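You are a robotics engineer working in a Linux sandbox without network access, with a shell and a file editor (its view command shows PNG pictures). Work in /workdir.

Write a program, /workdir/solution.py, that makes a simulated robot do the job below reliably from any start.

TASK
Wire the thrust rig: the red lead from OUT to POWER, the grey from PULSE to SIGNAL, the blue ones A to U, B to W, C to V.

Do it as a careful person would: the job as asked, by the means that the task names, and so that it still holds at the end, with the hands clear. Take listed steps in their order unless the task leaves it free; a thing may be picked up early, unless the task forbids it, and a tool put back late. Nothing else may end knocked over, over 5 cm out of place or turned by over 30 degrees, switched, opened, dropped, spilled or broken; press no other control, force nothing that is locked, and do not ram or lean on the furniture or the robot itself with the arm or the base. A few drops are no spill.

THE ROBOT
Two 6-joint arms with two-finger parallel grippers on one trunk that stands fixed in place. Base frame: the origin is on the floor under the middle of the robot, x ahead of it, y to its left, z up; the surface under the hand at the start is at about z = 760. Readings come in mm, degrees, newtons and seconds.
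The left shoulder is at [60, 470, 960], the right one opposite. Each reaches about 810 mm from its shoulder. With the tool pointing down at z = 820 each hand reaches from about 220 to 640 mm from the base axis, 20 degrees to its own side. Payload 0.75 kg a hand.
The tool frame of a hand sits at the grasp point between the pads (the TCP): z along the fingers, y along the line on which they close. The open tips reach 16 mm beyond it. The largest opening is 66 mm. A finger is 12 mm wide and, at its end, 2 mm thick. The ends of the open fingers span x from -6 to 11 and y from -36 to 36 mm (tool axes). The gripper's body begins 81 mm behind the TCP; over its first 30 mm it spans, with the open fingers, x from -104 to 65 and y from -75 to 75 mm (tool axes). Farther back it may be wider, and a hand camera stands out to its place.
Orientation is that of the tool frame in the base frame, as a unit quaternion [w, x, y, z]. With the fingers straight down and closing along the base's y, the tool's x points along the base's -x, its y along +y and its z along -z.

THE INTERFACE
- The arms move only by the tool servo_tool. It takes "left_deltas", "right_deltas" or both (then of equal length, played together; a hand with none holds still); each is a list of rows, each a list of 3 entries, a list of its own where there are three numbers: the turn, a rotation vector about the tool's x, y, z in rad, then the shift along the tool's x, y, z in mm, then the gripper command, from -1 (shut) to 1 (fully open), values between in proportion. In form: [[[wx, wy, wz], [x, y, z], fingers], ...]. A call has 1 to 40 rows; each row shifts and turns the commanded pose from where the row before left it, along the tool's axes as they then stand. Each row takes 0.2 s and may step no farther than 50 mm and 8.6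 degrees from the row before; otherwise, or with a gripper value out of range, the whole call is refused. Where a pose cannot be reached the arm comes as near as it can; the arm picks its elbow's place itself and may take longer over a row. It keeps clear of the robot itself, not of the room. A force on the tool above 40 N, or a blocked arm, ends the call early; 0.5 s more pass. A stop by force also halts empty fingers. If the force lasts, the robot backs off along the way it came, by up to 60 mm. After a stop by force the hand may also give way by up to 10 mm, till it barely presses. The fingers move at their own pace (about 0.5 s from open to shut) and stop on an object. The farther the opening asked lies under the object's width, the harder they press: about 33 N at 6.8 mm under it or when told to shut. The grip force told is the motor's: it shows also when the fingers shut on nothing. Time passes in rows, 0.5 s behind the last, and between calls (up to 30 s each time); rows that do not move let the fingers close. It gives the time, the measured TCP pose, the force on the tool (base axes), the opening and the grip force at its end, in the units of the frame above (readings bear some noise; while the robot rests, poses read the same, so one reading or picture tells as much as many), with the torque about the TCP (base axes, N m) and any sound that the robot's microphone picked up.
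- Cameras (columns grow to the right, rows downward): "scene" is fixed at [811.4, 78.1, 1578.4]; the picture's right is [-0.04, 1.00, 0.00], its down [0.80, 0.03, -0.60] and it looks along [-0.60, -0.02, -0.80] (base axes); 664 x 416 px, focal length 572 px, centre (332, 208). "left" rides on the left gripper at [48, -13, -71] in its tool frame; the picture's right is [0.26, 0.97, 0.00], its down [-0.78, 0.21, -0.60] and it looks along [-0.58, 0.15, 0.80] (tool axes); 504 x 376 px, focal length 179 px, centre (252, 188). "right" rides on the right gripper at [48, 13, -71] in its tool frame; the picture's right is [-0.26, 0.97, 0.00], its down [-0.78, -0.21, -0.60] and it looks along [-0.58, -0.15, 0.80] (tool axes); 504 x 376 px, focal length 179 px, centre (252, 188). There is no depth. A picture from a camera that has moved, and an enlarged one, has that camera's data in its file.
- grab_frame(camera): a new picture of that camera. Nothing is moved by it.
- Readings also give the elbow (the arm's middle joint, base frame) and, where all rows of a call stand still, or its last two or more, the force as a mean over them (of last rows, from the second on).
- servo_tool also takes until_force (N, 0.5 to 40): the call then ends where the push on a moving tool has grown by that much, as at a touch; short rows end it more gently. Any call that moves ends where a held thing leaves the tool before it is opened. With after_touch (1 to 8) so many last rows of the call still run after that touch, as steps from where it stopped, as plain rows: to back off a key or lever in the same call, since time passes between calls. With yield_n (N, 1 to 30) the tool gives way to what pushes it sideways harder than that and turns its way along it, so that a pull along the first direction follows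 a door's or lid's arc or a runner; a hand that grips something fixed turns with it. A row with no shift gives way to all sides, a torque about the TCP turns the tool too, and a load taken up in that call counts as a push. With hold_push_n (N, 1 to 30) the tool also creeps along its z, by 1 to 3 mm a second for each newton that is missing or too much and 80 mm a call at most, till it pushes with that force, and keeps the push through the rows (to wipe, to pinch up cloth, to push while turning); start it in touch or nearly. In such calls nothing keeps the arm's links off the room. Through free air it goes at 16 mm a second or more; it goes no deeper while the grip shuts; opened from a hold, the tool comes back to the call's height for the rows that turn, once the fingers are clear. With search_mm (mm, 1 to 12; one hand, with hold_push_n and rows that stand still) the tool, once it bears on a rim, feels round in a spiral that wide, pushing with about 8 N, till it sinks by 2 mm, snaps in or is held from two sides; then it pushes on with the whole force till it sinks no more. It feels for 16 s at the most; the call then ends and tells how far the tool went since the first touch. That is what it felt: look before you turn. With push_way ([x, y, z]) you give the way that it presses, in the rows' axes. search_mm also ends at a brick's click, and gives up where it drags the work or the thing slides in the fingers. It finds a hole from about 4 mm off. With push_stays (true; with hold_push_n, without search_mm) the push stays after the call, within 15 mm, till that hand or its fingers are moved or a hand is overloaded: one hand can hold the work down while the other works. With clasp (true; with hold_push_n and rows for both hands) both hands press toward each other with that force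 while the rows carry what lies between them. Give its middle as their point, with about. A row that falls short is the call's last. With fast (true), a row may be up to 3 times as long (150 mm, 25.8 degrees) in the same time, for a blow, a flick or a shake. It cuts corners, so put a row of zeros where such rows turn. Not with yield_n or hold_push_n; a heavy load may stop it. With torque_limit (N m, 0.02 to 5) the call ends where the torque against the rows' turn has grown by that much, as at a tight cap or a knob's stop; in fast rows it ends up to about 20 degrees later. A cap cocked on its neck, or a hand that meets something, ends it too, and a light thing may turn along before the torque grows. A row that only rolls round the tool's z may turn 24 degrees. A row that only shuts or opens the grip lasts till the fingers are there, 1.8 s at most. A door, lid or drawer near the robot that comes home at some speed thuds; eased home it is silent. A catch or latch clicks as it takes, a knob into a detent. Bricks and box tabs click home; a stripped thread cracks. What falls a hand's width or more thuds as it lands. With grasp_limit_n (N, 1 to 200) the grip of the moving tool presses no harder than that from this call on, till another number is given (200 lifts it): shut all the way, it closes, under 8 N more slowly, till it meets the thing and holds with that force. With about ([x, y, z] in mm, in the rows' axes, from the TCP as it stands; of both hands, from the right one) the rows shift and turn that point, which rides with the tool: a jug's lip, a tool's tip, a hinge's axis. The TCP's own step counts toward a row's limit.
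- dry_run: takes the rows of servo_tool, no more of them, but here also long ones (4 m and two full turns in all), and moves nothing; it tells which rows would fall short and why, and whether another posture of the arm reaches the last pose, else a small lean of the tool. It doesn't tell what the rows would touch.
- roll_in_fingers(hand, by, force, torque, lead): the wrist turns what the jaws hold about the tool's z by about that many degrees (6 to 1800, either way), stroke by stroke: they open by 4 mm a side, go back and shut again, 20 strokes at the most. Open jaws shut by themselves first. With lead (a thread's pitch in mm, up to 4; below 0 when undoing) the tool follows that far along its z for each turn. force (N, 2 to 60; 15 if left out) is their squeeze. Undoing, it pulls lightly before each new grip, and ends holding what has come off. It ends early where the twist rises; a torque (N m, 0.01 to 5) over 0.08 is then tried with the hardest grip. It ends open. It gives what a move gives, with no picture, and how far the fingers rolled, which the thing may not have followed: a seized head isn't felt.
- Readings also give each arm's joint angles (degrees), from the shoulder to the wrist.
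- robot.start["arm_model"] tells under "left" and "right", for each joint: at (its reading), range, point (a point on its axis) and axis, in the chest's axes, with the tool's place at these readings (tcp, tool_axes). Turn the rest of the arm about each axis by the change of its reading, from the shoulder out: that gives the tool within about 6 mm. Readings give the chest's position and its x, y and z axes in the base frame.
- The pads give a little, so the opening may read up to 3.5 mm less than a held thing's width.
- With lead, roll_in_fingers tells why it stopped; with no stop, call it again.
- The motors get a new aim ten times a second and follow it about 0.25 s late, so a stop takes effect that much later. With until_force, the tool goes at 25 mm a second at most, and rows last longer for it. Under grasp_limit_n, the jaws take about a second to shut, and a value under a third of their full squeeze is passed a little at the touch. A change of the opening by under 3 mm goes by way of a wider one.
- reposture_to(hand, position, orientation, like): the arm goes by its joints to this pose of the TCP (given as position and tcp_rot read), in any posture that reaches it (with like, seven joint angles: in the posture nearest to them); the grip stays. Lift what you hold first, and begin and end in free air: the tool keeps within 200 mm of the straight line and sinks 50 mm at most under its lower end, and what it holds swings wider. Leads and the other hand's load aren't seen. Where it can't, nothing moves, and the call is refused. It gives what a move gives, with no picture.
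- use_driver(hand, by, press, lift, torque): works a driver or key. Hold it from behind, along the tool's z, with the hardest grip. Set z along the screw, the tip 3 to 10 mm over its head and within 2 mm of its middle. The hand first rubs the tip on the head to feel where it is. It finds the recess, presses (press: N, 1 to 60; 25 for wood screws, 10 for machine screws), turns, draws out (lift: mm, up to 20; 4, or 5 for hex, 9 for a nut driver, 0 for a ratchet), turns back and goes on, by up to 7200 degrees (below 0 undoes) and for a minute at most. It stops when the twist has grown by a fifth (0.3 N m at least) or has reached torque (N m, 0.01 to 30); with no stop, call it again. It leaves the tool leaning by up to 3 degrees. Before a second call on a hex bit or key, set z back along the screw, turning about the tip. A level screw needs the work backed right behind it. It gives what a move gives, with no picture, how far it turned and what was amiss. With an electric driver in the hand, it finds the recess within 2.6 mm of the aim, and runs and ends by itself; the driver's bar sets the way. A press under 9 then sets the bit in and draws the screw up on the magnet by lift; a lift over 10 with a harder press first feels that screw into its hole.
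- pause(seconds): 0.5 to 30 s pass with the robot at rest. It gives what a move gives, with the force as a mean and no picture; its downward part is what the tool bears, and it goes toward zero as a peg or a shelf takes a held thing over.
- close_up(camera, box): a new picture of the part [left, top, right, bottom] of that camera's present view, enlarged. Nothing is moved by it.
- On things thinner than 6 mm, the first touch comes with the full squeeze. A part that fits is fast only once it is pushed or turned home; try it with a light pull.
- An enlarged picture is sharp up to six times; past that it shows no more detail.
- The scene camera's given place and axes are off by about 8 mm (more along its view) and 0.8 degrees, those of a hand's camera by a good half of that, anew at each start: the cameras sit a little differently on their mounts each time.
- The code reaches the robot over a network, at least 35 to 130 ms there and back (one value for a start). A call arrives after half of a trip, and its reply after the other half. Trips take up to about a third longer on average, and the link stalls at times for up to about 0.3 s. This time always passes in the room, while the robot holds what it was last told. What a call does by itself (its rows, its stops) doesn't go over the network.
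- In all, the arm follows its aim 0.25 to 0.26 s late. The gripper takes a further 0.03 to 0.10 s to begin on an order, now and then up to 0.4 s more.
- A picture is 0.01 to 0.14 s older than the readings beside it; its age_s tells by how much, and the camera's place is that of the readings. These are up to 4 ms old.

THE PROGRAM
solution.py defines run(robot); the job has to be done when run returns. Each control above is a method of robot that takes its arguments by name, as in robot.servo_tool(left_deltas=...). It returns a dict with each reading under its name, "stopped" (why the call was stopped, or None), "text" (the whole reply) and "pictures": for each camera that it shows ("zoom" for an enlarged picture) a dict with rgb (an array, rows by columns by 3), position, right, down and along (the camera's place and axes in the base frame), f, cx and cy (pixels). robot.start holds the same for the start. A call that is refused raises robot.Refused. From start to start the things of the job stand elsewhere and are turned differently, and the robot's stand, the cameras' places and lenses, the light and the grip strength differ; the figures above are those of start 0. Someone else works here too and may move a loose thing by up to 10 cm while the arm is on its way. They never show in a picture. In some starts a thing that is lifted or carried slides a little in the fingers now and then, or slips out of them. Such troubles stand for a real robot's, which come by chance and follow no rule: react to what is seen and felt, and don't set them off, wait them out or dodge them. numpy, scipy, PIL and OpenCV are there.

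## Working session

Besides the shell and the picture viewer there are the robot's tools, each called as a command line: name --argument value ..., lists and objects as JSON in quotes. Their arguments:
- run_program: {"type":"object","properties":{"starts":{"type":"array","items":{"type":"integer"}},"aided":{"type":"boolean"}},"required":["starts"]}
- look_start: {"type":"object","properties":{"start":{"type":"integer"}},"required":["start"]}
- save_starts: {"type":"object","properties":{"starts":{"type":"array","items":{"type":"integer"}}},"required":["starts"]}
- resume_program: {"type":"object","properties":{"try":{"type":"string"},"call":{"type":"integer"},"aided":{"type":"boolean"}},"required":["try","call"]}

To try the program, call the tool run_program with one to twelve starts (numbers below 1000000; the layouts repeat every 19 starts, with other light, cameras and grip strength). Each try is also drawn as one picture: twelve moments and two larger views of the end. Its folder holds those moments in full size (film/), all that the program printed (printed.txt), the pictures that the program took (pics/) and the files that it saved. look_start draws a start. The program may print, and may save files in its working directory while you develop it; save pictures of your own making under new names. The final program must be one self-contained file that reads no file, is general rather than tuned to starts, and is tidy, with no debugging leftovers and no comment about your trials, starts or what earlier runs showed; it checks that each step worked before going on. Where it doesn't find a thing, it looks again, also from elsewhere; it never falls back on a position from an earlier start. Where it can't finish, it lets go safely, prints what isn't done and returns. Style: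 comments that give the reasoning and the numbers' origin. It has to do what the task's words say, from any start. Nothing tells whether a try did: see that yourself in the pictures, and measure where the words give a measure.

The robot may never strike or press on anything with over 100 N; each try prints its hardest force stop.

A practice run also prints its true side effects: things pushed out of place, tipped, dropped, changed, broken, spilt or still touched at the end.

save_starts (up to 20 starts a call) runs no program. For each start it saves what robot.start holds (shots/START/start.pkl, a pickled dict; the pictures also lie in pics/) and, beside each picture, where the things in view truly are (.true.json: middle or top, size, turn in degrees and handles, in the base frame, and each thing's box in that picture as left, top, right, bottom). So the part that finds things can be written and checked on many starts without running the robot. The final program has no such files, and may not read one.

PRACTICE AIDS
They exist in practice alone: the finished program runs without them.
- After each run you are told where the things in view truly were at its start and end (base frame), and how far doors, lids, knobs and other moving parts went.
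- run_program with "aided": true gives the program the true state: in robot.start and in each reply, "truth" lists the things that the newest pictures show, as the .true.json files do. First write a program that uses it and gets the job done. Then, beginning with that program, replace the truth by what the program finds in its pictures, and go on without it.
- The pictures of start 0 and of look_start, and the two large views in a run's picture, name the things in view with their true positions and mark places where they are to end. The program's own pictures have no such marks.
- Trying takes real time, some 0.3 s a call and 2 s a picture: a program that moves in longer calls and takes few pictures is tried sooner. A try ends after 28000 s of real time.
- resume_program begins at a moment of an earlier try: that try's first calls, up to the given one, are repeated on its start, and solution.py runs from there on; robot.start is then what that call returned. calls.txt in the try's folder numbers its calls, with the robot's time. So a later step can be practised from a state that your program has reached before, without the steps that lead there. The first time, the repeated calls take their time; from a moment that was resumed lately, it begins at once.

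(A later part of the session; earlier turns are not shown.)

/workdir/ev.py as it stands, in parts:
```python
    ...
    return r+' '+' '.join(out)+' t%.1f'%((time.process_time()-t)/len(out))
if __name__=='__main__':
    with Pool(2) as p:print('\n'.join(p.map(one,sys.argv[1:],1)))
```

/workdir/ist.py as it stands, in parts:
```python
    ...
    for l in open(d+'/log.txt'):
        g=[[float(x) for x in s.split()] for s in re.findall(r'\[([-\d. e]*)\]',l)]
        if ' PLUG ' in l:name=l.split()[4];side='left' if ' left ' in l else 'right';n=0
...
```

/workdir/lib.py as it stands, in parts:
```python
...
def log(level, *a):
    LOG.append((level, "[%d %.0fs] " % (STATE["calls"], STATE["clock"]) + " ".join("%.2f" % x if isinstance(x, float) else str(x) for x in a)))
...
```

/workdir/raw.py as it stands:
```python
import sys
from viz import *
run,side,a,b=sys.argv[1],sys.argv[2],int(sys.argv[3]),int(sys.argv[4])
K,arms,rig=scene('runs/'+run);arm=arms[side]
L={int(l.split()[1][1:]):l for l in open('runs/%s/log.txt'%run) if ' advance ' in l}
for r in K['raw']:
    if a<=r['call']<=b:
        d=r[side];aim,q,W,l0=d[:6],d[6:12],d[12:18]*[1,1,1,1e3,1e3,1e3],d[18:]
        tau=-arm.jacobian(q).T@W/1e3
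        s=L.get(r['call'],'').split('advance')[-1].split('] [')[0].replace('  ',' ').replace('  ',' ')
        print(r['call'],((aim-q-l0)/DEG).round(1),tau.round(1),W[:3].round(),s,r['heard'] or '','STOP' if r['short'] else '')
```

```bash
cd /workdir && cat > lr.sh <<'E'
#!/bin/bash
# lr.sh RUN a b : log lines between calls
awk -v a=$2 -v b=$3 '{c=substr($2,2)+0; if(c>=a&&c<=b&&$1<2)print}' runs/$1/log.txt | cut -c1-${W:-190} | tr -s ' '
E
chmod +x lr.sh; ./lr.sh 023_start68 448 545; python3 raw.py 023_start68 left 466 482
```

```text
0 [448 576s] SURVEY m173 rss382 rOUT(-12,245,36.3|0 s0.72 L311/21) rPOWER(-13,84,37.8|0 s0.55 L311/21) gSIGNAL(-12,41,37.2|0 s0.61 L313/22) g(-91,255,6.5|49 s0.60 L313/22) b(-75,-46,6.5|98 s
0 [448 576s] PLUG PULSE [-91.13 255.65] cost 2.56 left pitch 14 open 20 pad [-13. 0.7] lean -12 roll 0
1 [450 592s] hover [-0.49 -1.03 -0.71] 5.79 [-2.82 -1.23] 0.95
1 [452 594s] hover [ 0.01 -0.66 -1.31] 5.19 [-2.83 -0.12] 0.94
1 [453 596s] down [-0.33 -0.44 -0.72]
0 [455 598s] width 11.90
1 [459 605s] held [-0.54 0.73 3.97] [ 0.06 -8.69 -0.22] 0.98 11.90
1 [461 608s] advance [-8.5 0. 0. ] 0 -> [-6.68 -0.85 1.09] [ 0.21 0.7 -1.08] [-10.9 6.8 2. ] 
1 [462 610s] advance [-5 0 0] 0 -> [-5.15 -1.66 0.72] [ 0.16 0.61 -1.06] [-11.5 6.7 1.5] 
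1 [463 610s] pin [-0.01 0.15 -1.4 ] [np.float64(3.9265195559366246), np.float64(0.0)]
1 [464 612s] advance [-3. 0. 0.] 0 -> [-3.32 1.02 -1.14] [ 0.27 0.55 -0.18] [-7.3 3.4 3. ] 
1 [465 613s] advance [-1.2 0. 0. ] 0 -> [-2.53 1.84 -1.27] [0.32 0.44 0.16] [-9.4 5.3 2.9] 
1 [466 615s] advance [4. 0. 0.] 0 -> [ 4.15 0.21 -0.06] [-0.18 0.05 1.09] [-12.1 6.8 2.4] 
1 [467 616s] advance [8. 0. 0.] 0 -> [ 6.84 0.19 -0.22] [-0.36 0.07 1.64] [-16.7 8.2 4.2] 
1 [468 618s] advance [13.5 0. 0. ] 0 -> [ 8.51 0.44 -0.37] [-0.48 0.66 2.53] [-22.7 10.6 6.6] 
1 [469 619s] advance [15.5 0. 0. ] 17 -> [ 8.75 0.61 -0.26] [-0.38 0.62 2.12] [-17.7 -2.3 -2.2] 
1 [470 621s] advance [15.5 0. 0. ] 22 -> [10.02 0.57 -0.13] [-0.4 0.38 1.79] [-18. -4.3 -1.7] 
1 [471 623s] advance [15.5 0. 0. ] 26 -> [10.81 0.75 -0.06] [-0.39 0.21 1.49] [-23. -4.4 -1.3] 
1 [472 624s] advance [15.5 0. 0. ] 29 -> [11.5 0.66 -0.07] [-0.29 0.01 0.95] [-25.9 -3.9 -1.1] 
1 [473 626s] REPLY stopped in row 7 (left hand): the force on the tool passed its limit at 40 N (the readings are from after the stop); the commanded pose is now the measured one {'stopped i
0 [474 627s] TROUBLE a move ended early: stopped in row 7 (left hand): the force on the tool passed its limit at 40 N (the readings are from after the stop); the commanded pose is now the me
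1 [476 629s] REPLY stopped in row 5 (left hand): the force on the tool passed its limit at 40 N (the readings are from after the stop); the commanded pose is now the measured one {'stopped i
0 [477 630s] TROUBLE a move ended early: stopped in row 5 (left hand): the force on the tool passed its limit at 40 N (the readings are from after the stop); the commanded pose is now the me
1 [479 632s] REPLY stopped in row 5 (left hand): the force on the tool passed its limit at 40 N (the readings are from after the stop); the commanded pose is now the measured one {'stopped i
0 [480 633s] TROUBLE a move ended early: stopped in row 5 (left hand): the force on the tool passed its limit at 40 N (the readings are from after the stop); the commanded pose is now the me
1 [482 635s] advance [-8. 0.82 0.25] 0 -> [-2.11 0.02 7.51] [-1.61 -1.74 -1.1 ] [12.4 -7.1 -6.8] 
1 [484 636s] held [0.33 0.1 0.87] [ 0.12 -1.35 -0.49] 0.98 11.70
1 [486 639s] advance [-8.5 0. 0. ] 0 -> [-7.45 -1.85 1.33] [ 0.6 0.9 -1.14] [-12.2 6.4 1.2] 
1 [487 641s] advance [-5 0 0] 0 -> [-4.14 0.13 -0.27] [ 0.53 0.95 -0.7 ] [-12.7 7. 1.7] 
1 [488 641s] pin None [np.float64(2.9526410822097784), np.float64(0.0)]
1 [489 642s] advance [-3. 0. 0.] 0 -> [-3.22 0.91 -1.1 ] [ 0.55 1.01 -0.54] [-11.3 6.7 1.8] 
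1 [490 644s] advance [-1.2 0. 0. ] 0 -> [-2.21 1.42 -0.64] [ 0.63 0.9 -0.14] [-9.6 6.2 2. ] 
1 [491 646s] advance [4. 0. 0.] 0 -> [ 3.06 0.18 -0.09] [0.54 0.61 0.27] [-13.8 7. 1. ] 
1 [492 647s] advance [8. 0. 0.] 0 -> [ 3.4 0.17 -0.07] [0.3 0.84 0.68] [-18.1 8.2 2.5] 
1 [493 649s] advance [13.5 0. 0. ] 0 -> [ 3.97 -0.04 -0.4 ] [0.19 1.7 1.86] [-28.7 13.5 10.1] 
1 [494 650s] advance [15.5 0. 0. ] 17 -> [7.85 0.66 0.7 ] [0.17 0.98 1.71] [-14.7 -0.6 -4.1] 
1 [495 652s] advance [15.5 0. 0. ] 22 -> [9.28 0.77 1.13] [0.15 0.64 1.51] [-23.7 1.2 -1.7] 
1 [496 654s] advance [15.5 0. 0. ] 26 -> [9.64 0.77 1.15] [0.13 0.58 1.26] [-25.1 -1.9 -2.9] 
1 [497 656s] advance [15.5 0. 0. ] 29 -> [10.36 0.97 1.03] [0.14 0.45 1.22] [-30.6 0.5 -4.3] 
1 [498 658s] advance [15.5 0. 0. ] 31 -> [10.92 1.06 1.02] [0.18 0.24 1.08] [-23.8 -4.7 -2. ] 
1 [499 660s] advance [15.5 0. 0. ] 31 -> [11.27 1.06 1.06] [0.23 0.14 0.81] [-29. -3.3 -2. ] 
1 [501 662s] advance [-8. 1.06 1.06] 0 -> [-7.06 -0.48 2.49] [ 0.59 0.78 -0.19] [11.8 -7.2 -6.8] 
1 [503 663s] held [-0.16 -0.28 -0.37] [ 0.1 0.35 -0.43] 0.92 11.70
1 [505 666s] advance [-8.5 0. 0. ] 0 -> [-8.67 1.03 -0.35] [ 0.55 1.22 -0.74] [-10. 6.1 4.1] 
1 [506 668s] advance [-5 0 0] 0 -> [-3.23 -0.35 0.08] [ 0.34 0.82 -0.82] [-11.9 6.8 1.5] 
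1 [507 668s] pin [-0.04 -0.14 -2.2 ] [np.float64(3.532623233891851), np.float64(0.0)]
1 [508 669s] advance [-3. 0. 0.] 0 -> [-3.95 -0.6 -0.31] [ 0.14 0.8 -0.7 ] [12.9 -7.6 -5.3] 
1 [509 670s] advance [-1.2 0. 0. ] 0 -> [-2.51 -0.65 0.22] [-0.04 0.49 -0.32] [-6.8 4.4 1.9] 
1 [510 672s] advance [4. 0. 0.] 0 -> [ 3.03 -0.41 0.04] [-0.1 0.12 -0.03] [-12.4 6.9 2.4] 
1 [511 674s] advance [8. 0. 0.] 0 -> [ 6.21 0.26 -0.81] [-0.25 0.31 0.55] [-17.5 9.4 3.8] 
1 [512 676s] advance [13.5 0. 0. ] 0 -> [ 9.35 0.16 -1.14] [-0.26 0.43 1.04] [-23.2 12.2 7.3] 
1 [513 677s] advance [15.5 0. 0. ] 17 -> [ 9.62 0.24 -1.1 ] [-0.26 0.54 0.39] [-11.9 -4.9 -0.2] 
1 [514 678s] advance [15.5 0. 0. ] 22 -> [ 9.97 0.28 -1.02] [-0.16 0.44 -0.26] [-21.7 -1.6 -0.8] 
1 [515 680s] advance [15.5 0. 0. ] 26 -> [10.46 0.3 -1.09] [-0.15 0.34 -0.89] [-23.1 -3.6 0.1] 
1 [516 682s] advance [15.5 0. 0. ] 29 -> [11.03 0.28 -1.5 ] [-0.12 0.25 -1.45] [-26.7 -1.7 -1.9] 
1 [517 684s] REPLY stopped in row 7 (left hand): the force on the tool passed its limit at 40 N (the readings are from after the stop); the commanded pose is now the measured one {'stopped i
0 [518 686s] TROUBLE a move ended early: stopped in row 7 (left hand): the force on the tool passed its limit at 40 N (the readings are from after the stop); the commanded pose is now the me
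1 [520 687s] REPLY stopped in row 5 (left hand): the force on the tool passed its limit at 40 N (the readings are from after the stop); the commanded pose is now the measured one {'stopped i
0 [521 688s] TROUBLE a move ended early: stopped in row 5 (left hand): the force on the tool passed its limit at 40 N (the readings are from after the stop); the commanded pose is now the me
1 [523 690s] advance [-8. 0.26 -0.76] 0 -> [0.02 0.33 7.27] [-0.78 -0.57 -3.42] [12. -7.5 -5.6] 
1 [525 691s] held [-0.3 -0.25 2.89] [ 0.06 -1.21 -0.51] 0.98 11.70
1 [527 695s] advance [-8.5 0. 0. ] 0 -> [-7.77 1.74 0.16] [ 0.58 1.17 -1.14] [-11.3 6. 3.4] 
1 [528 696s] advance [-5 0 0] 0 -> [-3.62 -1.01 0.62] [ 0.4 0.87 -1.14] [-11.6 6.9 1.3] 
1 [529 696s] pin [-0.04 0.17 -2.6 ] [np.float64(5.219441374419922), np.float64(0.0)]
1 [530 697s] advance [-3. 0. 0.] 0 -> [-4.91 1.16 -0.55] [ 0.45 0.93 -1.12] [11.8 -9.3 -4.7] 
1 [531 699s] advance [-1.2 0. 0. ] 0 -> [-0.14 -0.28 -0.45] [ 0.4 0.53 -1.24] [-11.8 6.4 1.3] 
1 [532 700s] advance [4. 0. 0.] 0 -> [2.33 0.41 0.15] [ 0.44 0.35 -0.89] [-10. 6.8 2.2] 
1 [533 708s] advance [6. 0. 1.] 0 -> [4.47 0.14 0. ] [ 0.36 0.21 -0.79] [ 8.7 -7.8 -7.9] wiggle
1 [534 709s] advance [8. 0. 0.] 0 -> [ 4.87 0.18 -0.13] [ 0.39 0.26 -0.66] [-15.3 6.6 2.7] 
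1 [535 711s] advance [13.5 0. 0. ] 0 -> [ 7.35 0.14 -0.16] [ 0.06 0.48 -0.2 ] [-19.4 7.8 4.6] 
1 [536 712s] advance [15.5 0. 0. ] 17 -> [ 8.9 0.62 -0.27] [ 0.07 0.25 -0.48] [-15.3 -1.6 -3.3] 
1 [537 714s] advance [15.5 0. 0. ] 22 -> [ 9.12 0.55 -0.26] [ 0.1 0.24 -0.93] [-23.4 -0.8 -3.4] 
1 [538 716s] advance [15.5 0. 0. ] 26 -> [ 9.45 0.38 -0.32] [ 0.1 0.17 -1.32] [-23.9 -3.5 -3.1] 
1 [539 718s] advance [15.5 0. 0. ] 29 -> [ 9.94 0.36 -0.38] [ 0.05 0.06 -1.56] [-26.5 -3.2 -1.7] 
1 [540 720s] advance [15.5 0. 0. ] 31 -> [10.58 0.37 -0.31] [ 0.08 -0.07 -1.81] [-31.4 -2.8 0.3] 
1 [541 722s] advance [15.5 0. 0. ] 31 -> [10.9 0.38 -0.3 ] [-0. -0.11 -1.91] [-32.3 -1.5 -0.7] 
0 [541 722s] TROUBLE the plug does not go in
466 [-0.2  0.9 -0.2 -0.2 -0.1 -0.5] [-0.1 -0.9 -4.7 -0.4 -2.6 -0. ] [-12.   7.   2.]  [4. 0. 0.] 0 -> [ 4.15 0.21 -0.06  
467 [-0.3  1.  -0.4 -0.2 -0.2 -0.2] [-0.6 -0.6 -5.8 -0.4 -3.3 -0. ] [-17.   8.   4.]  [8. 0. 0.] 0 -> [ 6.84 0.19 -0.22  
468 [-0.4  1.1 -0.5 -0.6 -0.9 -0.2] [-1.  -0.3 -7.4 -0.5 -4.3  0. ] [-23.  11.   7.]  [13.5 0. 0. ] 0 -> [ 8.51 0.44 -0.37  
469 [-1.7 -0.5 -0.8 -1.5 -1.5 -0. ] [-4.9 -3.6 -6.4 -2.  -3.1 -0. ] [-18.  -2.  -2.]  [15.5 0. 0. ] 17 -> [ 8.75 0.61 -0.26  
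470 [-2.1 -0.7 -1.  -1.9 -1.5 -0.1] [-5.7 -3.6 -6.3 -2.4 -3.3 -0. ] [-18.  -4.  -2.]  [15.5 0. 0. ] 22 -> [10.02 0.57 -0.13  
471 [-2.4 -0.8 -1.3 -2.2 -1.8 -0.1] [-6.9 -4.1 -7.9 -2.8 -4.1 -0. ] [-23.  -4.  -1.]  [15.5 0. 0. ] 26 -> [10.81 0.75 -0.06  
472 [-2.7 -0.9 -1.4 -2.4 -2.  -0. ] [-7.3 -4.5 -8.9 -3.  -4.6 -0.1] [-26.  -4.  -1.]  [15.5 0. 0. ] 29 -> [11.5 0.66 -0.07  
473 [-2.8 -1.  -1.4 -2.8 -2.3  0.2] [ 0.1  1.5  1.7  0.1  0.8 -0.1] [ 2. -1.  2.]   STOP
474 [-2.8 -1.  -1.4 -2.8 -2.3  0.2] [-0.1  0.9  1.   0.2  0.3  0. ] [ 1. -1.  2.]   
476 [ 1.5 -2.3  2.4  0.2  1.7  0.3] [-0.2 -2.1 -2.4 -0.  -0.8  0.1] [-4.  2. -4.]   STOP
477 [ 1.5 -2.2  2.3  0.2  1.9  0.3] [-0.2  1.8  3.3  0.3  1.4  0.1] [ 7. -4.  2.]   
479 [ 1.5 -2.2  2.3  0.   1.4  0.2] [-0.5 -2.  -2.7 -0.2 -1.2  0.1] [-5.  2. -2.]   STOP
480 [ 1.5 -2.2  2.3  0.   1.4  0.2] [-0.3 -1.3 -2.1 -0.1 -0.9  0.1] [-4.  2. -1.]   
482 [ 0.6 -0.2  0.6 -0.2  0.5  0. ] [ 0.1 -0.6  4.1  0.1  3.  -0.1] [12. -7. -7.]  [-8. 0.82 0.25] 0 -> [-2.11 0.02 7.51  
```

```bash
cd /workdir && python3 ins.py '023*' | cut -c1-260
```

```text
61 640 W MISS held [-0.5 -1.3 0.8] pin [-0.3 -1.0] aim [0.0 0.0] pre [-1.8 -0.3 0.6] stub [0.1 -0.1] | 3.1 5.6 7.8 8.5 9.5 10.6 11.9 12.5 13.0 | [-0.4 -1.3] ang [0.1 0.5 2.1]
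61 659 W MISS held [0.1 -0.1 -0.5] pin [0.3 -1.4] aim [0.0 0.0] pre [-2.5 -0.8 -0.6] stub [-0.3 0.2] | 3.5 5.2 8.1 8.6 9.5 10.5 11.0 11.3 11.5 | [0.1 -1.7] ang [-1.0 0.4 4.4]
61 678 W MISS held [0.4 -0.5 -0.1] pin [0.4 -1.8] aim [0.0 0.0] pre [-1.1 0.3 -0.0] stub [0.5 -0.6] | 2.3 4.1 5.5 7.5 9.4 10.7 11.6 12.0 12.3 12.4 | [-0.1 -2.2] ang [-1.1 -0.7 3.4]
61 698 W MISS held [0.5 -0.7 -0.3] pin None aim [0.0 0.0] pre [-0.6 0.7 -0.6] stub [-0.9 0.6] | 3.4 6.5 8.4 10.3 11.5 12.3 13.2 13.6 14.0 | [-0.8 -1.2] ang [-0.2 -0.4 2.5]
61 717 W MISS held [-0.2 -0.1 -2.3] pin None aim [0.0 0.0] pre [-1.2 -0.1 -0.3] stub [-0.6 -0.1] | 3.5 6.3 8.2 9.7 12.0 12.4 13.3 14.2 14.9 | [-0.2 0.4] ang [-2.1 -0.7 5.2]
61 736 W MISS held [-1.1 -0.3 -5.4] pin None aim [0.0 0.0] pre [-1.4 0.7 -0.8] stub [-0.9 -0.1] | 3.3 6.6 9.9 11.4 13.5 14.9 15.7 17.2 18.2 | [-1.7 1.4] ang [-0.2 -0.7 1.6]
61 755 W TROUBLE held [-1.2 -0.5 -6.4] pin None aim [0.0 0.0] pre [-1.4 -0.0 -0.8] stub [1.1 -0.6] | 3.4 7.3 9.9 12.1 12.8 16.8 22.2 25.0 25.1 | [-2.6 12.5] ang [-0.1 -3.3 0.5]
61 809 W MISS held [0.3 -1.0 0.6] pin [-0.3 -0.2] aim [0.0 0.0] pre [-2.8 -1.2 0.2] stub [-0.1 -0.4] | 2.4 3.7 4.7 6.8 7.6 8.6 9.8 10.2 11.4 12.0 | [-0.2 0.4] ang [-0.9 0.3 1.6]
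61 829 W OK held [-0.1 0.0 -2.1] pin [0.5 0.8] aim [0.0 0.0] pre [-1.9 0.3 0.4] stub [-0.2 -0.1] | 3.1 5.5 8.2 10.0 10.8 12.9 14.1 | [-0.0 0.3] ang [0.3 -1.3 0.6]
62 281 OUT MISS held [1.1 0.1 1.1] pin [-0.1 0.2] aim [0.0 0.0] pre [-1.0 -1.2 -0.1] stub [-1.4 -1.3] | 0.9 1.9 2.2 | [-0.6 -0.9] ang [0.2 1.5 -0.2]
62 294 OUT OK held [0.3 0.2 1.4] pin [-0.3 0.2] aim [0.0 0.0] pre [-1.4 -0.2 0.2] stub [-0.1 0.0] | 1.9 4.1 4.4 4.9 5.9 8.4 9.7 | [0.4 1.0] ang [1.0 0.7 -0.7]
63 396 PULSE TROUBLE held [-0.6 0.9 3.3] pin [0.2 -0.8] aim [0.0 0.0] pre [-1.9 0.0 0.2] stub [0.1 -0.4] | 3.9 5.9 8.6 9.4 10.3 11.1 11.6 12.1 12.4 | [-0.1 0.5] ang [1.5 0.8 -3.3]
63 418 PULSE TROUBLE held [-0.3 0.0 -0.5] pin [-0.4 -1.6] aim [0.0 0.0] pre [-1.0 0.1 0.4] stub [-0.4 0.2] | 3.0 5.2 9.4 9.9 10.4 11.6 12.1 13.4 13.8 | [-0.3 -0.4] ang [0.2 -0.5 -3.7]
63 443 PULSE MISS held [-0.3 0.6 0.1] pin None aim [0.0 0.0] pre [-1.6 0.2 0.2] stub [0.5 0.2] | 3.8 6.2 8.2 10.6 10.9 11.6 12.0 12.8 14.8 | [0.0 1.3] ang [1.8 -0.5 -4.1]
63 462 PULSE TROUBLE held [-1.5 0.1 -4.0] pin [-0.3 -1.4] aim [0.0 0.0] pre [-0.2 0.7 -0.2] stub [-0.1 -0.3] | 2.5 5.0 5.2 5.7 5.8 6.1 6.9 8.4 17.2 20.4 | [0.8 5.5] ang [1.3 -2.0 -2.2]
63 569 A MISS held [-0.4 -0.4 -0.4] pin [1.1 -0.7] aim [0.0 0.0] pre [-0.8 -0.8 0.8] stub [0.4 -1.4] | 2.9 5.4 7.1 8.4 9.7 10.1 10.5 10.9 11.0 | [0.2 1.0] ang [-1.4 0.7 0.5]
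63 588 A TROUBLE held [-0.1 -0.4 -1.8] pin [0.9 -0.8] aim [0.0 0.0] pre [-1.3 0.4 0.6] stub [0.0 -0.5] | 3.8 5.2 8.0 9.7 10.5 11.1 11.6 12.1 12.8 | [0.8 0.3] ang [-1.1 -0.9 2.8]
63 619 A TROUBLE held [-0.1 -0.4 -3.2] pin None aim [0.0 0.0] pre [-0.5 0.3 0.5] stub [-0.6 -0.7] | 3.1 6.5 9.0 10.5 11.3 12.4 13.7 14.8 15.2 | [0.3 0.5] ang [0.3 -0.6 3.0]
66 381 SIGNAL MISS held [-4.2 -0.8 5.4] pin [0.5 0.9] aim [0.0 0.0] pre [-1.6 -0.5 -1.2] stub [-0.7 -1.7] | -0.0 -0.3 | [-0.1 -6.1] ang [0.8 1.4 -1.0]
66 393 SIGNAL MISS held [-0.1 -0.4 -0.9] pin [0.8 1.3] aim [0.0 0.2] pre [-1.9 0.4 0.4] stub [-0.8 -0.9] | -0.1 -0.4 | [-3.8 -1.8] ang [0.8 1.2 -0.7]
66 406 SIGNAL TROUBLE held [-0.3 -0.6 -1.2] pin [0.9 1.4] aim [0.0 0.2] pre [-1.5 0.0 -0.5] stub [-1.3 -1.1] | -0.5 3.7 5.5 6.6 7.9 8.2 8.5 8.6 8.8 | [-1.0 0.3] ang [0.0 1.0 0.9]
66 428 SIGNAL TROUBLE held [-0.2 -0.8 -0.7] pin None aim [0.0 0.0] pre [-1.2 -0.3 -0.1] stub [-1.7 0.4] | 0.8 5.1 5.5 6.9 7.9 8.3 8.5 8.7 | [-1.6 1.3] ang [0.6 0.9 -0.2]
66 449 SIGNAL MISS held [-0.0 -0.1 -0.0] pin None aim [0.0 0.0] pre [-1.6 0.8 0.3] stub [-1.2 0.2] | 0.2 4.6 4.7 7.6 8.0 8.2 8.6 8.9 9.0 9.2 | [-1.6 1.4] ang [-1.2 0.2 1.3]
66 470 SIGNAL MISS held [0.0 0.1 -0.1] pin None aim [0.0 0.0] pre [-1.9 -0.3 -1.2] stub [0.0 -1.2] | -0.2 3.2 3.5 6.6 7.0 7.2 7.6 8.2 8.6 8.8 | [-1.6 1.1] ang [-1.0 0.5 1.8]
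66 491 SIGNAL TROUBLE held [-0.5 -0.2 -0.7] pin [1.2 1.4] aim [0.0 0.0] pre [-0.5 -0.4 0.0] stub [-1.1 -0.1] | -0.2 4.0 4.2 6.4 6.7 6.9 7.5 7.8 8.0 | [-1.1 1.0] ang [-1.2 -0.1 1.5]
68 466 PULSE TROUBLE held [-0.5 0.7 4.0] pin [0.1 -1.4] aim [0.0 0.0] pre [-2.5 1.8 -1.3] stub [0.2 -0.1] | 4.2 6.8 8.5 8.8 10.0 10.8 11.5 | [0.7 -0.1] ang [-0.3 0.0 0.9]
68 491 PULSE MISS held [0.3 0.1 0.9] pin None aim [0.0 0.0] pre [-2.2 1.4 -0.6] stub [0.2 -0.1] | 3.1 3.4 4.0 7.8 9.3 9.6 10.4 10.9 11.3 | [1.1 1.1] ang [0.2 0.1 0.8]
68 510 PULSE TROUBLE held [-0.2 -0.3 -0.4] pin [-0.1 -2.2] aim [0.0 0.0] pre [-2.5 -0.7 0.2] stub [-0.4 0.0] | 3.0 6.2 9.3 9.6 10.0 10.5 11.0 | [0.3 -1.5] ang [-0.1 0.2 -1.4]
68 532 PULSE TROUBLE held [-0.3 -0.2 2.9] pin [0.2 -2.6] aim [0.0 0.0] pre [-0.1 -0.3 -0.5] stub [0.4 0.1] | 2.3 4.5 4.9 7.3 8.9 9.1 9.4 9.9 10.6 10.9 | [0.4 -0.3] ang [-0.0 -0.1 -1.9]
71 568 SIGNAL MISS held [-1.2 -1.1 -1.5] pin None aim [0.0 0.0] pre [-1.5 0.6 -0.3] stub [-1.2 -1.8] | -1.4 -1.3 | [-3.7 -1.5] ang [0.5 1.9 -0.2]
71 581 SIGNAL MISS held [-0.2 0.1 0.2] pin None aim [0.0 0.2] pre [-1.5 -0.2 -0.1] stub [-1.5 -1.5] | -1.3 -1.4 | [-4.7 -0.8] ang [0.2 1.3 -0.2]
71 594 SIGNAL MISS held [0.1 0.1 0.4] pin None aim [0.2 0.2] pre [-2.3 0.3 -0.5] stub [-1.0 -2.3] | -1.0 -1.1 | [-5.7 -2.8] ang [0.6 1.7 -0.4]
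71 607 SIGNAL MISS held [0.1 0.1 -0.3] pin None aim [0.2 0.4] pre [-1.8 -0.1 -0.3] stub [-1.5 -1.4] | -0.8 -1.0 | [-3.8 -2.0] ang [0.2 1.0 -0.1]
71 620 SIGNAL MISS held [0.0 0.1 0.1] pin None aim [0.2 0.4] pre [-2.1 0.3 -0.1] stub [-1.2 -2.7] | -0.7 -0.9 | [-3.0 -1.9] ang [0.5 1.4 -0.1]
71 633 SIGNAL MISS held [0.3 0.1 -0.4] pin None aim [0.2 0.4] pre [-1.9 0.5 -0.1] stub [-0.6 -1.9] | -0.5 -0.7 | [-1.1 -1.6] ang [-0.0 1.3 0.7]
71 646 SIGNAL TROUBLE held [0.2 0.1 -0.2] pin None aim [0.2 0.6] pre [-2.2 -0.2 0.2] stub [-1.3 -0.1] | -0.2 -0.5 | [-3.5 -1.3] ang [0.1 1.4 -0.3]
71 783 PULSE MISS held [-2.4 -1.0 1.9] pin None aim [0.0 0.0] pre [-1.9 -0.0 0.8] stub [-0.8 -0.2] | -1.3 -1.9 | [-3.4 -4.3] ang [0.7 1.2 -0.5]
71 796 PULSE OK held [0.1 0.0 -0.2] pin None aim [0.4 0.6] pre [-1.7 -0.2 0.9] stub [-0.8 0.9] | -0.7 6.0 6.2 8.2 11.8 | [-0.8 2.7] ang [-0.1 -0.2 -0.7]
```

```bash
cd /workdir && cat src/40_plug.py; grep -n "def seat" -A32 src/70_plan.py
```

```text
# ---------------------------------------------------------------------------------------------------
# Plugs in pictures
# ---------------------------------------------------------------------------------------------------

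# A plug, measured in enlarged pictures. Its frame sits in the middle of the shoulder that comes to lie
# against the box, x along the pin. Behind the square body a round boot leads into the cable.
BODY_LENGTH = 25.0
BODY_HALF = 6.5
BOOT_LENGTH = 9.0
PIN_LENGTH = {"red": 10.5, "grey": 14.5, "blue": 12.5}
PIN_RADIUS = {"red": 3.0, "grey": 1.8, "blue": 2.0}


def plug_solids(length=BODY_LENGTH, half=BODY_HALF, rounding=1.3, boot=BOOT_LENGTH, thick=4.5, thin=2.9):
    """Corner points of the plug's two convex parts, the body and the boot."""
    signs = np.array(list(itertools.product((-1, 1), repeat=3)))
    body = [signs * (np.array([length / 2, half, half]) - rounding * (1 - way)) for way in unit(signs[1:] + 1)]
    around = np.arange(12) * 30 * DEG
    rims = [np.column_stack([np.full(12, x), radius * np.cos(around), radius * np.sin(around)])
            for x, radius in ((-length, thick), (-length - boot, thin))]
    return np.vstack(body) - [length / 2, 0, 0], np.vstack(rims)


SOLIDS = plug_solids()


def ramp(value, zero, one):
    return np.clip((value - zero) / (one - zero), 0, 1)


def likeness(rgb, colour):
    """From 0 to 1, how much each pixel looks like a lead of this colour. Ratios of the channels are used
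    since exposure varies: blue to red is about 0.55 on the wood, 1.05 on grey and over 2 on blue."""
    r, g, b = np.moveaxis(np.log(np.asarray(rgb, np.float32) + 8), -1, 0)
    if colour == "red":
        return ramp(r - g, 0.45, 0.7) * ramp(g - b, 0.55, 0.35)
    if colour == "blue":
        return ramp(b - r, 0.3, 0.55) * ramp(b - g, 0.1, 0.25)
    return (ramp(b - r, -0.33, -0.17) * ramp(b - r, 0.42, 0.28) * ramp(np.abs(g - (r + b) / 2), 0.2, 0.1)
            * ramp(g, np.log(55), np.log(85)))


class Plug:
    """A plug's pose. support is the share of its outline that the pictures bore out."""

    def __init__(self, colour, place, axes, support=0.0):
        self.colour, self.place, self.axes, self.support = colour, np.array(place, float), np.array(axes), support
        self.socket = self.mate = self.cable = None
        self.traced = False

    def at(self, along):
        return self.place + np.multiply.outer(along, self.axes[:, 0])

    @property
    def middle(self):
        return self.at(-BODY_LENGTH / 2)

    @property
    def tip(self):
        return self.at(PIN_LENGTH[self.colour])

    @property
    def tail(self):
        return self.at(-BODY_LENGTH - BOOT_LENGTH)

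    @property
    def heading(self):
        return np.arctan2(self.axes[1, 0], self.axes[0, 0])

    def carried(self, shift, spin):
        return Plug(self.colour, shift + spin @ self.place, spin @ self.axes, self.support)

    def distance(self, points):
        """Roughly how far points are from the plug. Height counts little, as the views leave it unsure."""
        beyond = np.abs((points - self.place) @ self.axes + [16, 0, 0]) - [16, BODY_HALF, BODY_HALF]
        return np.linalg.norm(np.maximum(beyond, 0) * [1, 1, 0.3], axis=-1)

    def outline(self, view):
        """Points every millimetre along the silhouette in a view, and its outward normals in the picture."""
        solids = [solid @ self.axes.T + self.place for solid in SOLIDS]
        hulls = []
        for solid in solids:
            corners = solid[cv2.convexHull(view.project(solid).astype(np.float32), returnPoints=False).ravel()]
            pixels = view.project(corners)
            sides = np.roll(pixels, -1, 0) - pixels
            hulls.append((corners, pixels, np.linalg.norm(sides, axis=1), unit(sides[:, ::-1] * [1, -1])))
        scale = view.f / max((self.middle - view.place) @ view.axes[:, 2], 10.0)
        points, normals = [], []
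        for (corners, _, lengths, outwards), (_, other, _, other_outwards) in zip(hulls, hulls[::-1]):
            ends = np.cumsum(lengths)
            marks = np.arange(scale / 2, min(ends[-1], 200 * scale), scale)
            side = np.searchsorted(ends, marks)
            back = ((ends[side] - marks) / lengths[side])[:, None]
            along = back * corners[side] + (1 - back) * np.roll(corners, -1, 0)[side]
            free = ((view.project(along)[:, None] - other) * other_outwards).sum(2).max(1) > 0.7 * scale
            points.append(along[free])
            normals.append(outwards[side][free])
        return np.vstack(points), np.vstack(normals), scale


def find_edges(view, colour, points, normals, scale, reach):
    """For each outline point, how many mm outwards the plug's colour ends, and how clearly (0 to 1)."""
    steps = np.arange(-reach - 1.2, reach + 1.21, 0.15)
    pixels = view.project(points)[:, None] + normals[:, None] * (steps * scale)[:, None]
    along = normals[:, None, ::-1] * [1, -1] * 0.35 * scale
    seen = np.mean([cv2.remap(view.rgb, (pixels + k * along).astype(np.float32), None, cv2.INTER_LINEAR,
                              borderMode=cv2.BORDER_REPLICATE) for k in (-1, 0, 1)], 0)
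    seen = ndimage.gaussian_filter1d(seen, 1.5, axis=1)
    like = likeness(seen, colour)
    change = np.linalg.norm(np.sqrt(seen[:, 10:-6]) - np.sqrt(seen[:, 6:-10]), axis=2)
    inner, outer = np.maximum(like[:, :-16], like[:, 3:-13]), like[:, 16:]
    strength = change * inner * (1 - (0.6 if colour == "grey" else 0.9) * outer)
    steps = steps[8:-8]
    best = (strength * np.exp(-0.5 * (steps / reach) ** 2)).argmax(1)
    rows = np.arange(len(best))
    near = np.clip(best[:, None] + np.arange(-3, 4), 0, len(steps) - 1)
    weights = strength[rows[:, None], near] ** 2 + 1e-9
    clear = ramp(strength[rows, best], 0.15, 0.6) * view.inside(pixels[:, len(steps) // 2], 3)
    return (steps[near] * weights).sum(1) / weights.sum(1), clear


def fit_plug(guess, views, spread, reaches=(4, 3, 2, 1.5, 1, 1), hidden=None):
    """Pull a plug's outline onto the edges in the views. spread tells how far the guess may be off: along
    the plug's axes at its middle (mm), then about them (degrees). hidden(view, points) marks covered points."""
    plug = Plug(guess.colour, guess.place, guess.axes)
    stiffness = 1 / (np.array(spread) * ([1] * 3 + [DEG] * 3)) ** 2
    for reach in reaches:
        moved = np.r_[guess.axes.T @ (plug.middle - guess.middle), turn_vector(guess.axes.T @ plug.axes)]
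        normal, pull, borne = np.diag(stiffness), -stiffness * moved, []
        for view in views:
            points, normals, scale = plug.outline(view)
            shown = view.inside(view.project(points), 3)
            if hidden:
                shown &= ~hidden(view, points)
            if shown.sum() < 8:
                continue
            points, normals = points[shown], normals[shown]
            offsets, clear = find_edges(view, plug.colour, points, normals, scale, reach)
            slopes = np.column_stack([((view.project(points + 0.1 * axis) - view.project(points)) * normals).sum(1)
                                      for axis in guess.axes.T]) / (0.1 * scale)
            jac = np.hstack([slopes, cross((points - plug.middle) @ guess.axes, slopes)])
            weights = clear / (1 + (offsets / (0.35 * reach)) ** 2) / 0.5 ** 2
            normal += (jac.T * weights) @ jac
            pull = pull + (jac.T * weights) @ offsets
            borne.extend(clear * (np.abs(offsets) < 0.6))
        step = np.linalg.solve(normal, pull)
        middle = plug.middle + guess.axes @ step[:3]
        plug.axes = turn(guess.axes @ step[3:]) @ plug.axes
        plug.place = middle + plug.axes[:, 0] * BODY_LENGTH / 2
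        plug.support = float(np.sum(borne) / max(len(borne), 30))
    return plug


def lying_plug(colour, middle, heading):
    axes = turn(UP * heading)
    return Plug(colour, middle + axes[:, 0] * BODY_LENGTH / 2, axes)


def outside_gap(view, points):
    """Which points near a held plug a finger may hide. The camera sits to one side and looks through the
    gap, which widens from the pads to about 21 mm at 35 mm behind the TCP."""
    eye, local = (view.place - view.tcp) @ view.tool, (points - view.tcp) @ view.tool
    passing = eye[1] + (local[:, 1] - eye[1]) * (-35 - eye[2]) / (local[:, 2] - eye[2])
    return (np.sign(eye[1]) * passing > 10.5) | (np.sign(eye[1]) * local[:, 1] > 5)


def fit_held(view, guess):
    """Where a plug now sits in the fingers. It can only tip or slide between the pads, and a fit that allows
    much of that has to be borne out clearly better than one that allows little."""
    fits = [fit_plug(guess, [view], spread, reaches, outside_gap) for spread, reaches in (
        ([0.5, 0.7, 0.5, 0.5, 4, 0.5], (2.5, 2, 1.5, 1, 1)), ([3, 0.7, 1.5, 0.5, 12, 0.7], (6, 5, 4, 3, 2, 1.5, 1, 1)))]
    plug = fits[fits[1].support > fits[0].support + 0.08]
    # Seen from one side only, the outline comes out 0.3 mm too near and 0.4 mm too high, as seated plugs show.
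    return plug.carried(plug.axes @ [0, 0.3 * view.arm.sign, -0.4], np.eye(3))


def pin_offset(view, plug, hole, face):
    """How far a held plug's pin is from where it is thought to be, from its silhouette on the socket's ring;
    None where too little of it shows. face: the two directions in the box's front."""
    steps = np.arange(-7.5, 7.6, 0.25)
    flat = np.stack(np.meshgrid(steps, steps), -1).reshape(-1, 2)
    radii = np.linalg.norm(flat, axis=1)
    points = hole + flat[(radii > PIN_RADIUS[plug.colour] + 1.5) & (radii < RING_RADIUS - 0.7)] @ face
    seen = view.sample(points[None])[0]
    eye = (view.place - plug.tip) @ plug.axes
    rays = unit(points - view.place) @ plug.axes
    between_fingers = (np.abs((points - plug.tip) @ plug.axes[:, 1]) < 5.5) & ~outside_gap(view, points)
    over_body = eye[2] - rays[:, 2] / rays[:, 0] * (eye[0] + PIN_LENGTH[plug.colour]) > BODY_HALF
    shown = between_fingers & over_body
    above = shown & ((points - hole) @ plug.axes[:, 2] > 0)
    if above.sum() < 50:
        return None
    ring = np.median(seen[above], 0)
    # Shade only dims the ring a little; the metal has another hue, or mirrors the dark box.
    other = np.maximum(ramp(np.linalg.norm(unit(seen) - unit(ring), axis=1), 0.1, 0.25),
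                       ramp(seen.sum(1) / ring.sum(), 0.65, 0.45))[shown]
    rays, radius = rays[shown], PIN_RADIUS[plug.colour]
    shifts = np.array(list(itertools.product([0], np.arange(-3, 3.1, 0.15), np.arange(-3, 3.1, 0.2))))
    ends = shifts - [radius + 0.3, 0, 0] - eye  # the middle of the pin's rounded end
    along_ray = ends @ rays.T
    back = np.minimum((along_ray * rays[:, 0] - ends[:, :1]) / (1 - rays[:, 0] ** 2), 0)
    gaps = (ends ** 2).sum(1)[:, None] + 2 * back * ends[:, :1] + back ** 2 - (along_ray + back * rays[:, 0]) ** 2
    outside = np.sqrt(np.maximum(gaps, 0)) - radius
    area = ramp(outside, 0.15, -0.15) @ (2 * other - 1) * 0.25 ** 2
    spill = (np.abs(outside - 0.9) < 0.5) @ other * 0.25 ** 2
    best = np.argmax(area - spill - 0.1 * (shifts ** 2).sum(1))
    PIN_STATS[:] = area[best], spill[best]  # DBG
    likely = np.all(np.abs(shifts[best]) < [1, 1.7, 2.7])  # the pads centre a plug; what is farther off is a finger
    return plug.axes @ shifts[best] if likely and area[best] > 3 + 2 * spill[best] else None
133:    def seat(self, arm, name, pitch):
134-        """How an arm best gets a plug into a socket: (cost, roll, angles). The pins are round, so the hand may
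135-        roll about them towards its own shoulder. That keeps the elbow bent: in an arm that is nearly straight,
136-        the joints' friction reads as a force along the pin and sets off the robot's stop."""
137-        if (arm, name, pitch) not in self.known:
138-            best = np.inf, None, None
139-            for roll in -arm.sign * np.arange(0, 36, 7) * DEG:
140-                grasp = Grasp(self.rig.world([-10, SOCKETS[name][1], 0]), along_frame(self.rig.axes[:, 0], roll), pitch, 20, 0)
141-                q = arm.solve(*grasp.pose())
142-                if q is not None and q[2] > 48 * DEG and self.room.clearance(*grasp.pose(), 20) > 0:
143-                    cost = 2 * abs(roll) + 4 * ramp(q[2] / DEG, 75, 55)
144-                    if cost < best[0]:
145-                        best = cost, roll, q
146-            self.known[arm, name, pitch] = best
147-        return self.known[arm, name, pitch]
148-
149-    def direct(self, plug, name):
150-        """The best way to take a plug and put it in without a change of grip: (cost, arm, grasp, roll)."""
151-        best = np.inf, None, None, None
152-        unavoidable = min(5, *(self.seat(arm, name, 20 * DEG)[0] for arm in self.rig.arms))
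153-        for arm in self.rig.arms:
154-            for grasp in self.on_plug(plug)[:80]:
155-                seat_cost, roll, q_seat = self.seat(arm, name, grasp.pitch)
156-                cost = grasp.cost + seat_cost - unavoidable
157-                q = grasp.joints(arm) if cost < best[0] else None
158-                if q is not None and turns_by(arm, q, q_seat, -unwound(plug)):
159-                    best = cost, arm, grasp, roll
160-        return best
161-
162-    def in_the_way(self, middles, name):
163-        """From 0 to 1, how badly plugs lying here would be covered by a socket's plug and its cable."""
164-        local = self.rig.local(middles)
165-        return ramp(np.abs(local[..., 1] - SOCKETS[name][1]), 42, 30) * ramp(local[..., 0], -115, -85)
```

```bash
cd /workdir && cat > jam.py <<'E'
"""jam.py glob...: first entries into the hole: presses needed against covariates"""
import sys,re,glob,numpy as np,collections
np.set_printoptions(precision=1,suppress=True,linewidth=200)
R=[]
for d in sorted(sum([glob.glob('runs/'+a) for a in sys.argv[1:]],[])):
    cur=None
    try:L=open(d+'/log.txt').readlines()
    except FileNotFoundError:continue
    for l in L:
        g=[[float(x) for x in s.split()] for s in re.findall(r'\[([-\d. e]*)\]',l)]
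        if ' PLUG ' in l:
            w=l.split();base=dict(run=d[5:8]+'/'+d.split('start')[1],name=w[4],side='left' if ' left ' in l else 'right',pitch=int(w[w.index('pitch')+1]),roll=int(w[-1]),lean=int(w[-3]),pad=g[-1]);n=0;done=False
        elif ' PUSH ' in l or 'PULL' in l:cur=None;done=True
        elif '] held ' in l and not done:
            cur=dict(base,n=n,held=g[0],hang=g[1],pin=None,press=[],ok=0,stop=0,call=l.split()[1][1:]);n+=1
        elif cur is None:continue
        elif '] held ' in l:cur=None
        elif '] pin ' in l and 'None' not in l:cur['pin']=g[0][1:]
        elif ' advance ' in l and g[0][0]>9:
            if not done:R.append(cur);done=True
            cur['press'].append(g)
        elif 'SEATED' in l:cur['ok']=1;cur=None
        elif 'TROUBLE' in l:
            cur['stop']=1
            if not done:R.append(cur);done=True
            cur=None
if __name__=='__main__':
    T=collections.defaultdict(dict)
    for r in R:T[r['run']].setdefault(r['name'],[]).append('%d%s'%(len(r['press'])-1,'' if r['ok'] else 'S' if r['stop'] else 'X'))
    N='OUT POWER PULSE SIGNAL A U B W C V'.split()
    print(' '*7,*['%-7s'%n for n in N])
    for k,v in T.items():print('%-7s'%k,*['%-7s'%','.join(v.get(n,[])) for n in N])
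E
python3 jam.py '021*' '023*'
```

```text
        OUT     POWER   PULSE   SIGNAL  A       U       B       W       C       V      
021/49  3       3       2       3       2       2       3       2,2     5       4      
021/50  1       1       1       3       2       3,2     1       3       2       2      
021/51                  2       3S      2       4       2       4       3       5      
021/52                  4       1       4S      2       4       2       3       2      
021/53  2       -1S,2,2 2       4       1       2       1       3       2       3      
021/55  2       1       3       2       4       1       2       2       3       2,3    
021/56  2       2       3       3       4       4       3       2       3       3      
021/57  1       2       3       3       2       2,3     2       3       1       2      
021/58  2       2       2       2,2     3       2       2       3       3       3      
021/59  3       1       2       2       3       3,4     2       6       3       5      
021/60  2       1       3,3     1       3       1       4       2       1       3      
023/61  2       2       4       2       3       4       2       6X,6X   2       4      
023/62  3       1       4       2       2       5       3       3       3       3      
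023/63  3       1       6S,3    1       6X,4    2       3       3       6S      4      
023/64  2       2       6       3       3       2       1       6       1       2      
023/65  2       2       2       4       3       3       2       3       2       3      
023/66  3       1       3       5S,3    4       2       2       3       1       4      
023/67  2       2       2       3       2       2       2       2       2       2      
023/68  2       2       4S,4    1       2       5S,2    4       4       6S,1    1      
023/69  2       2       2       2       2       3       2       2       2       3      
023/70  1       2       3       2       3       2       2       2       1       4      
023/71  2       2       1       6S,-1S,3 3       3       2       4       2       3      
023/72  2       2       1       3       1       2       2       5       2       5      
```

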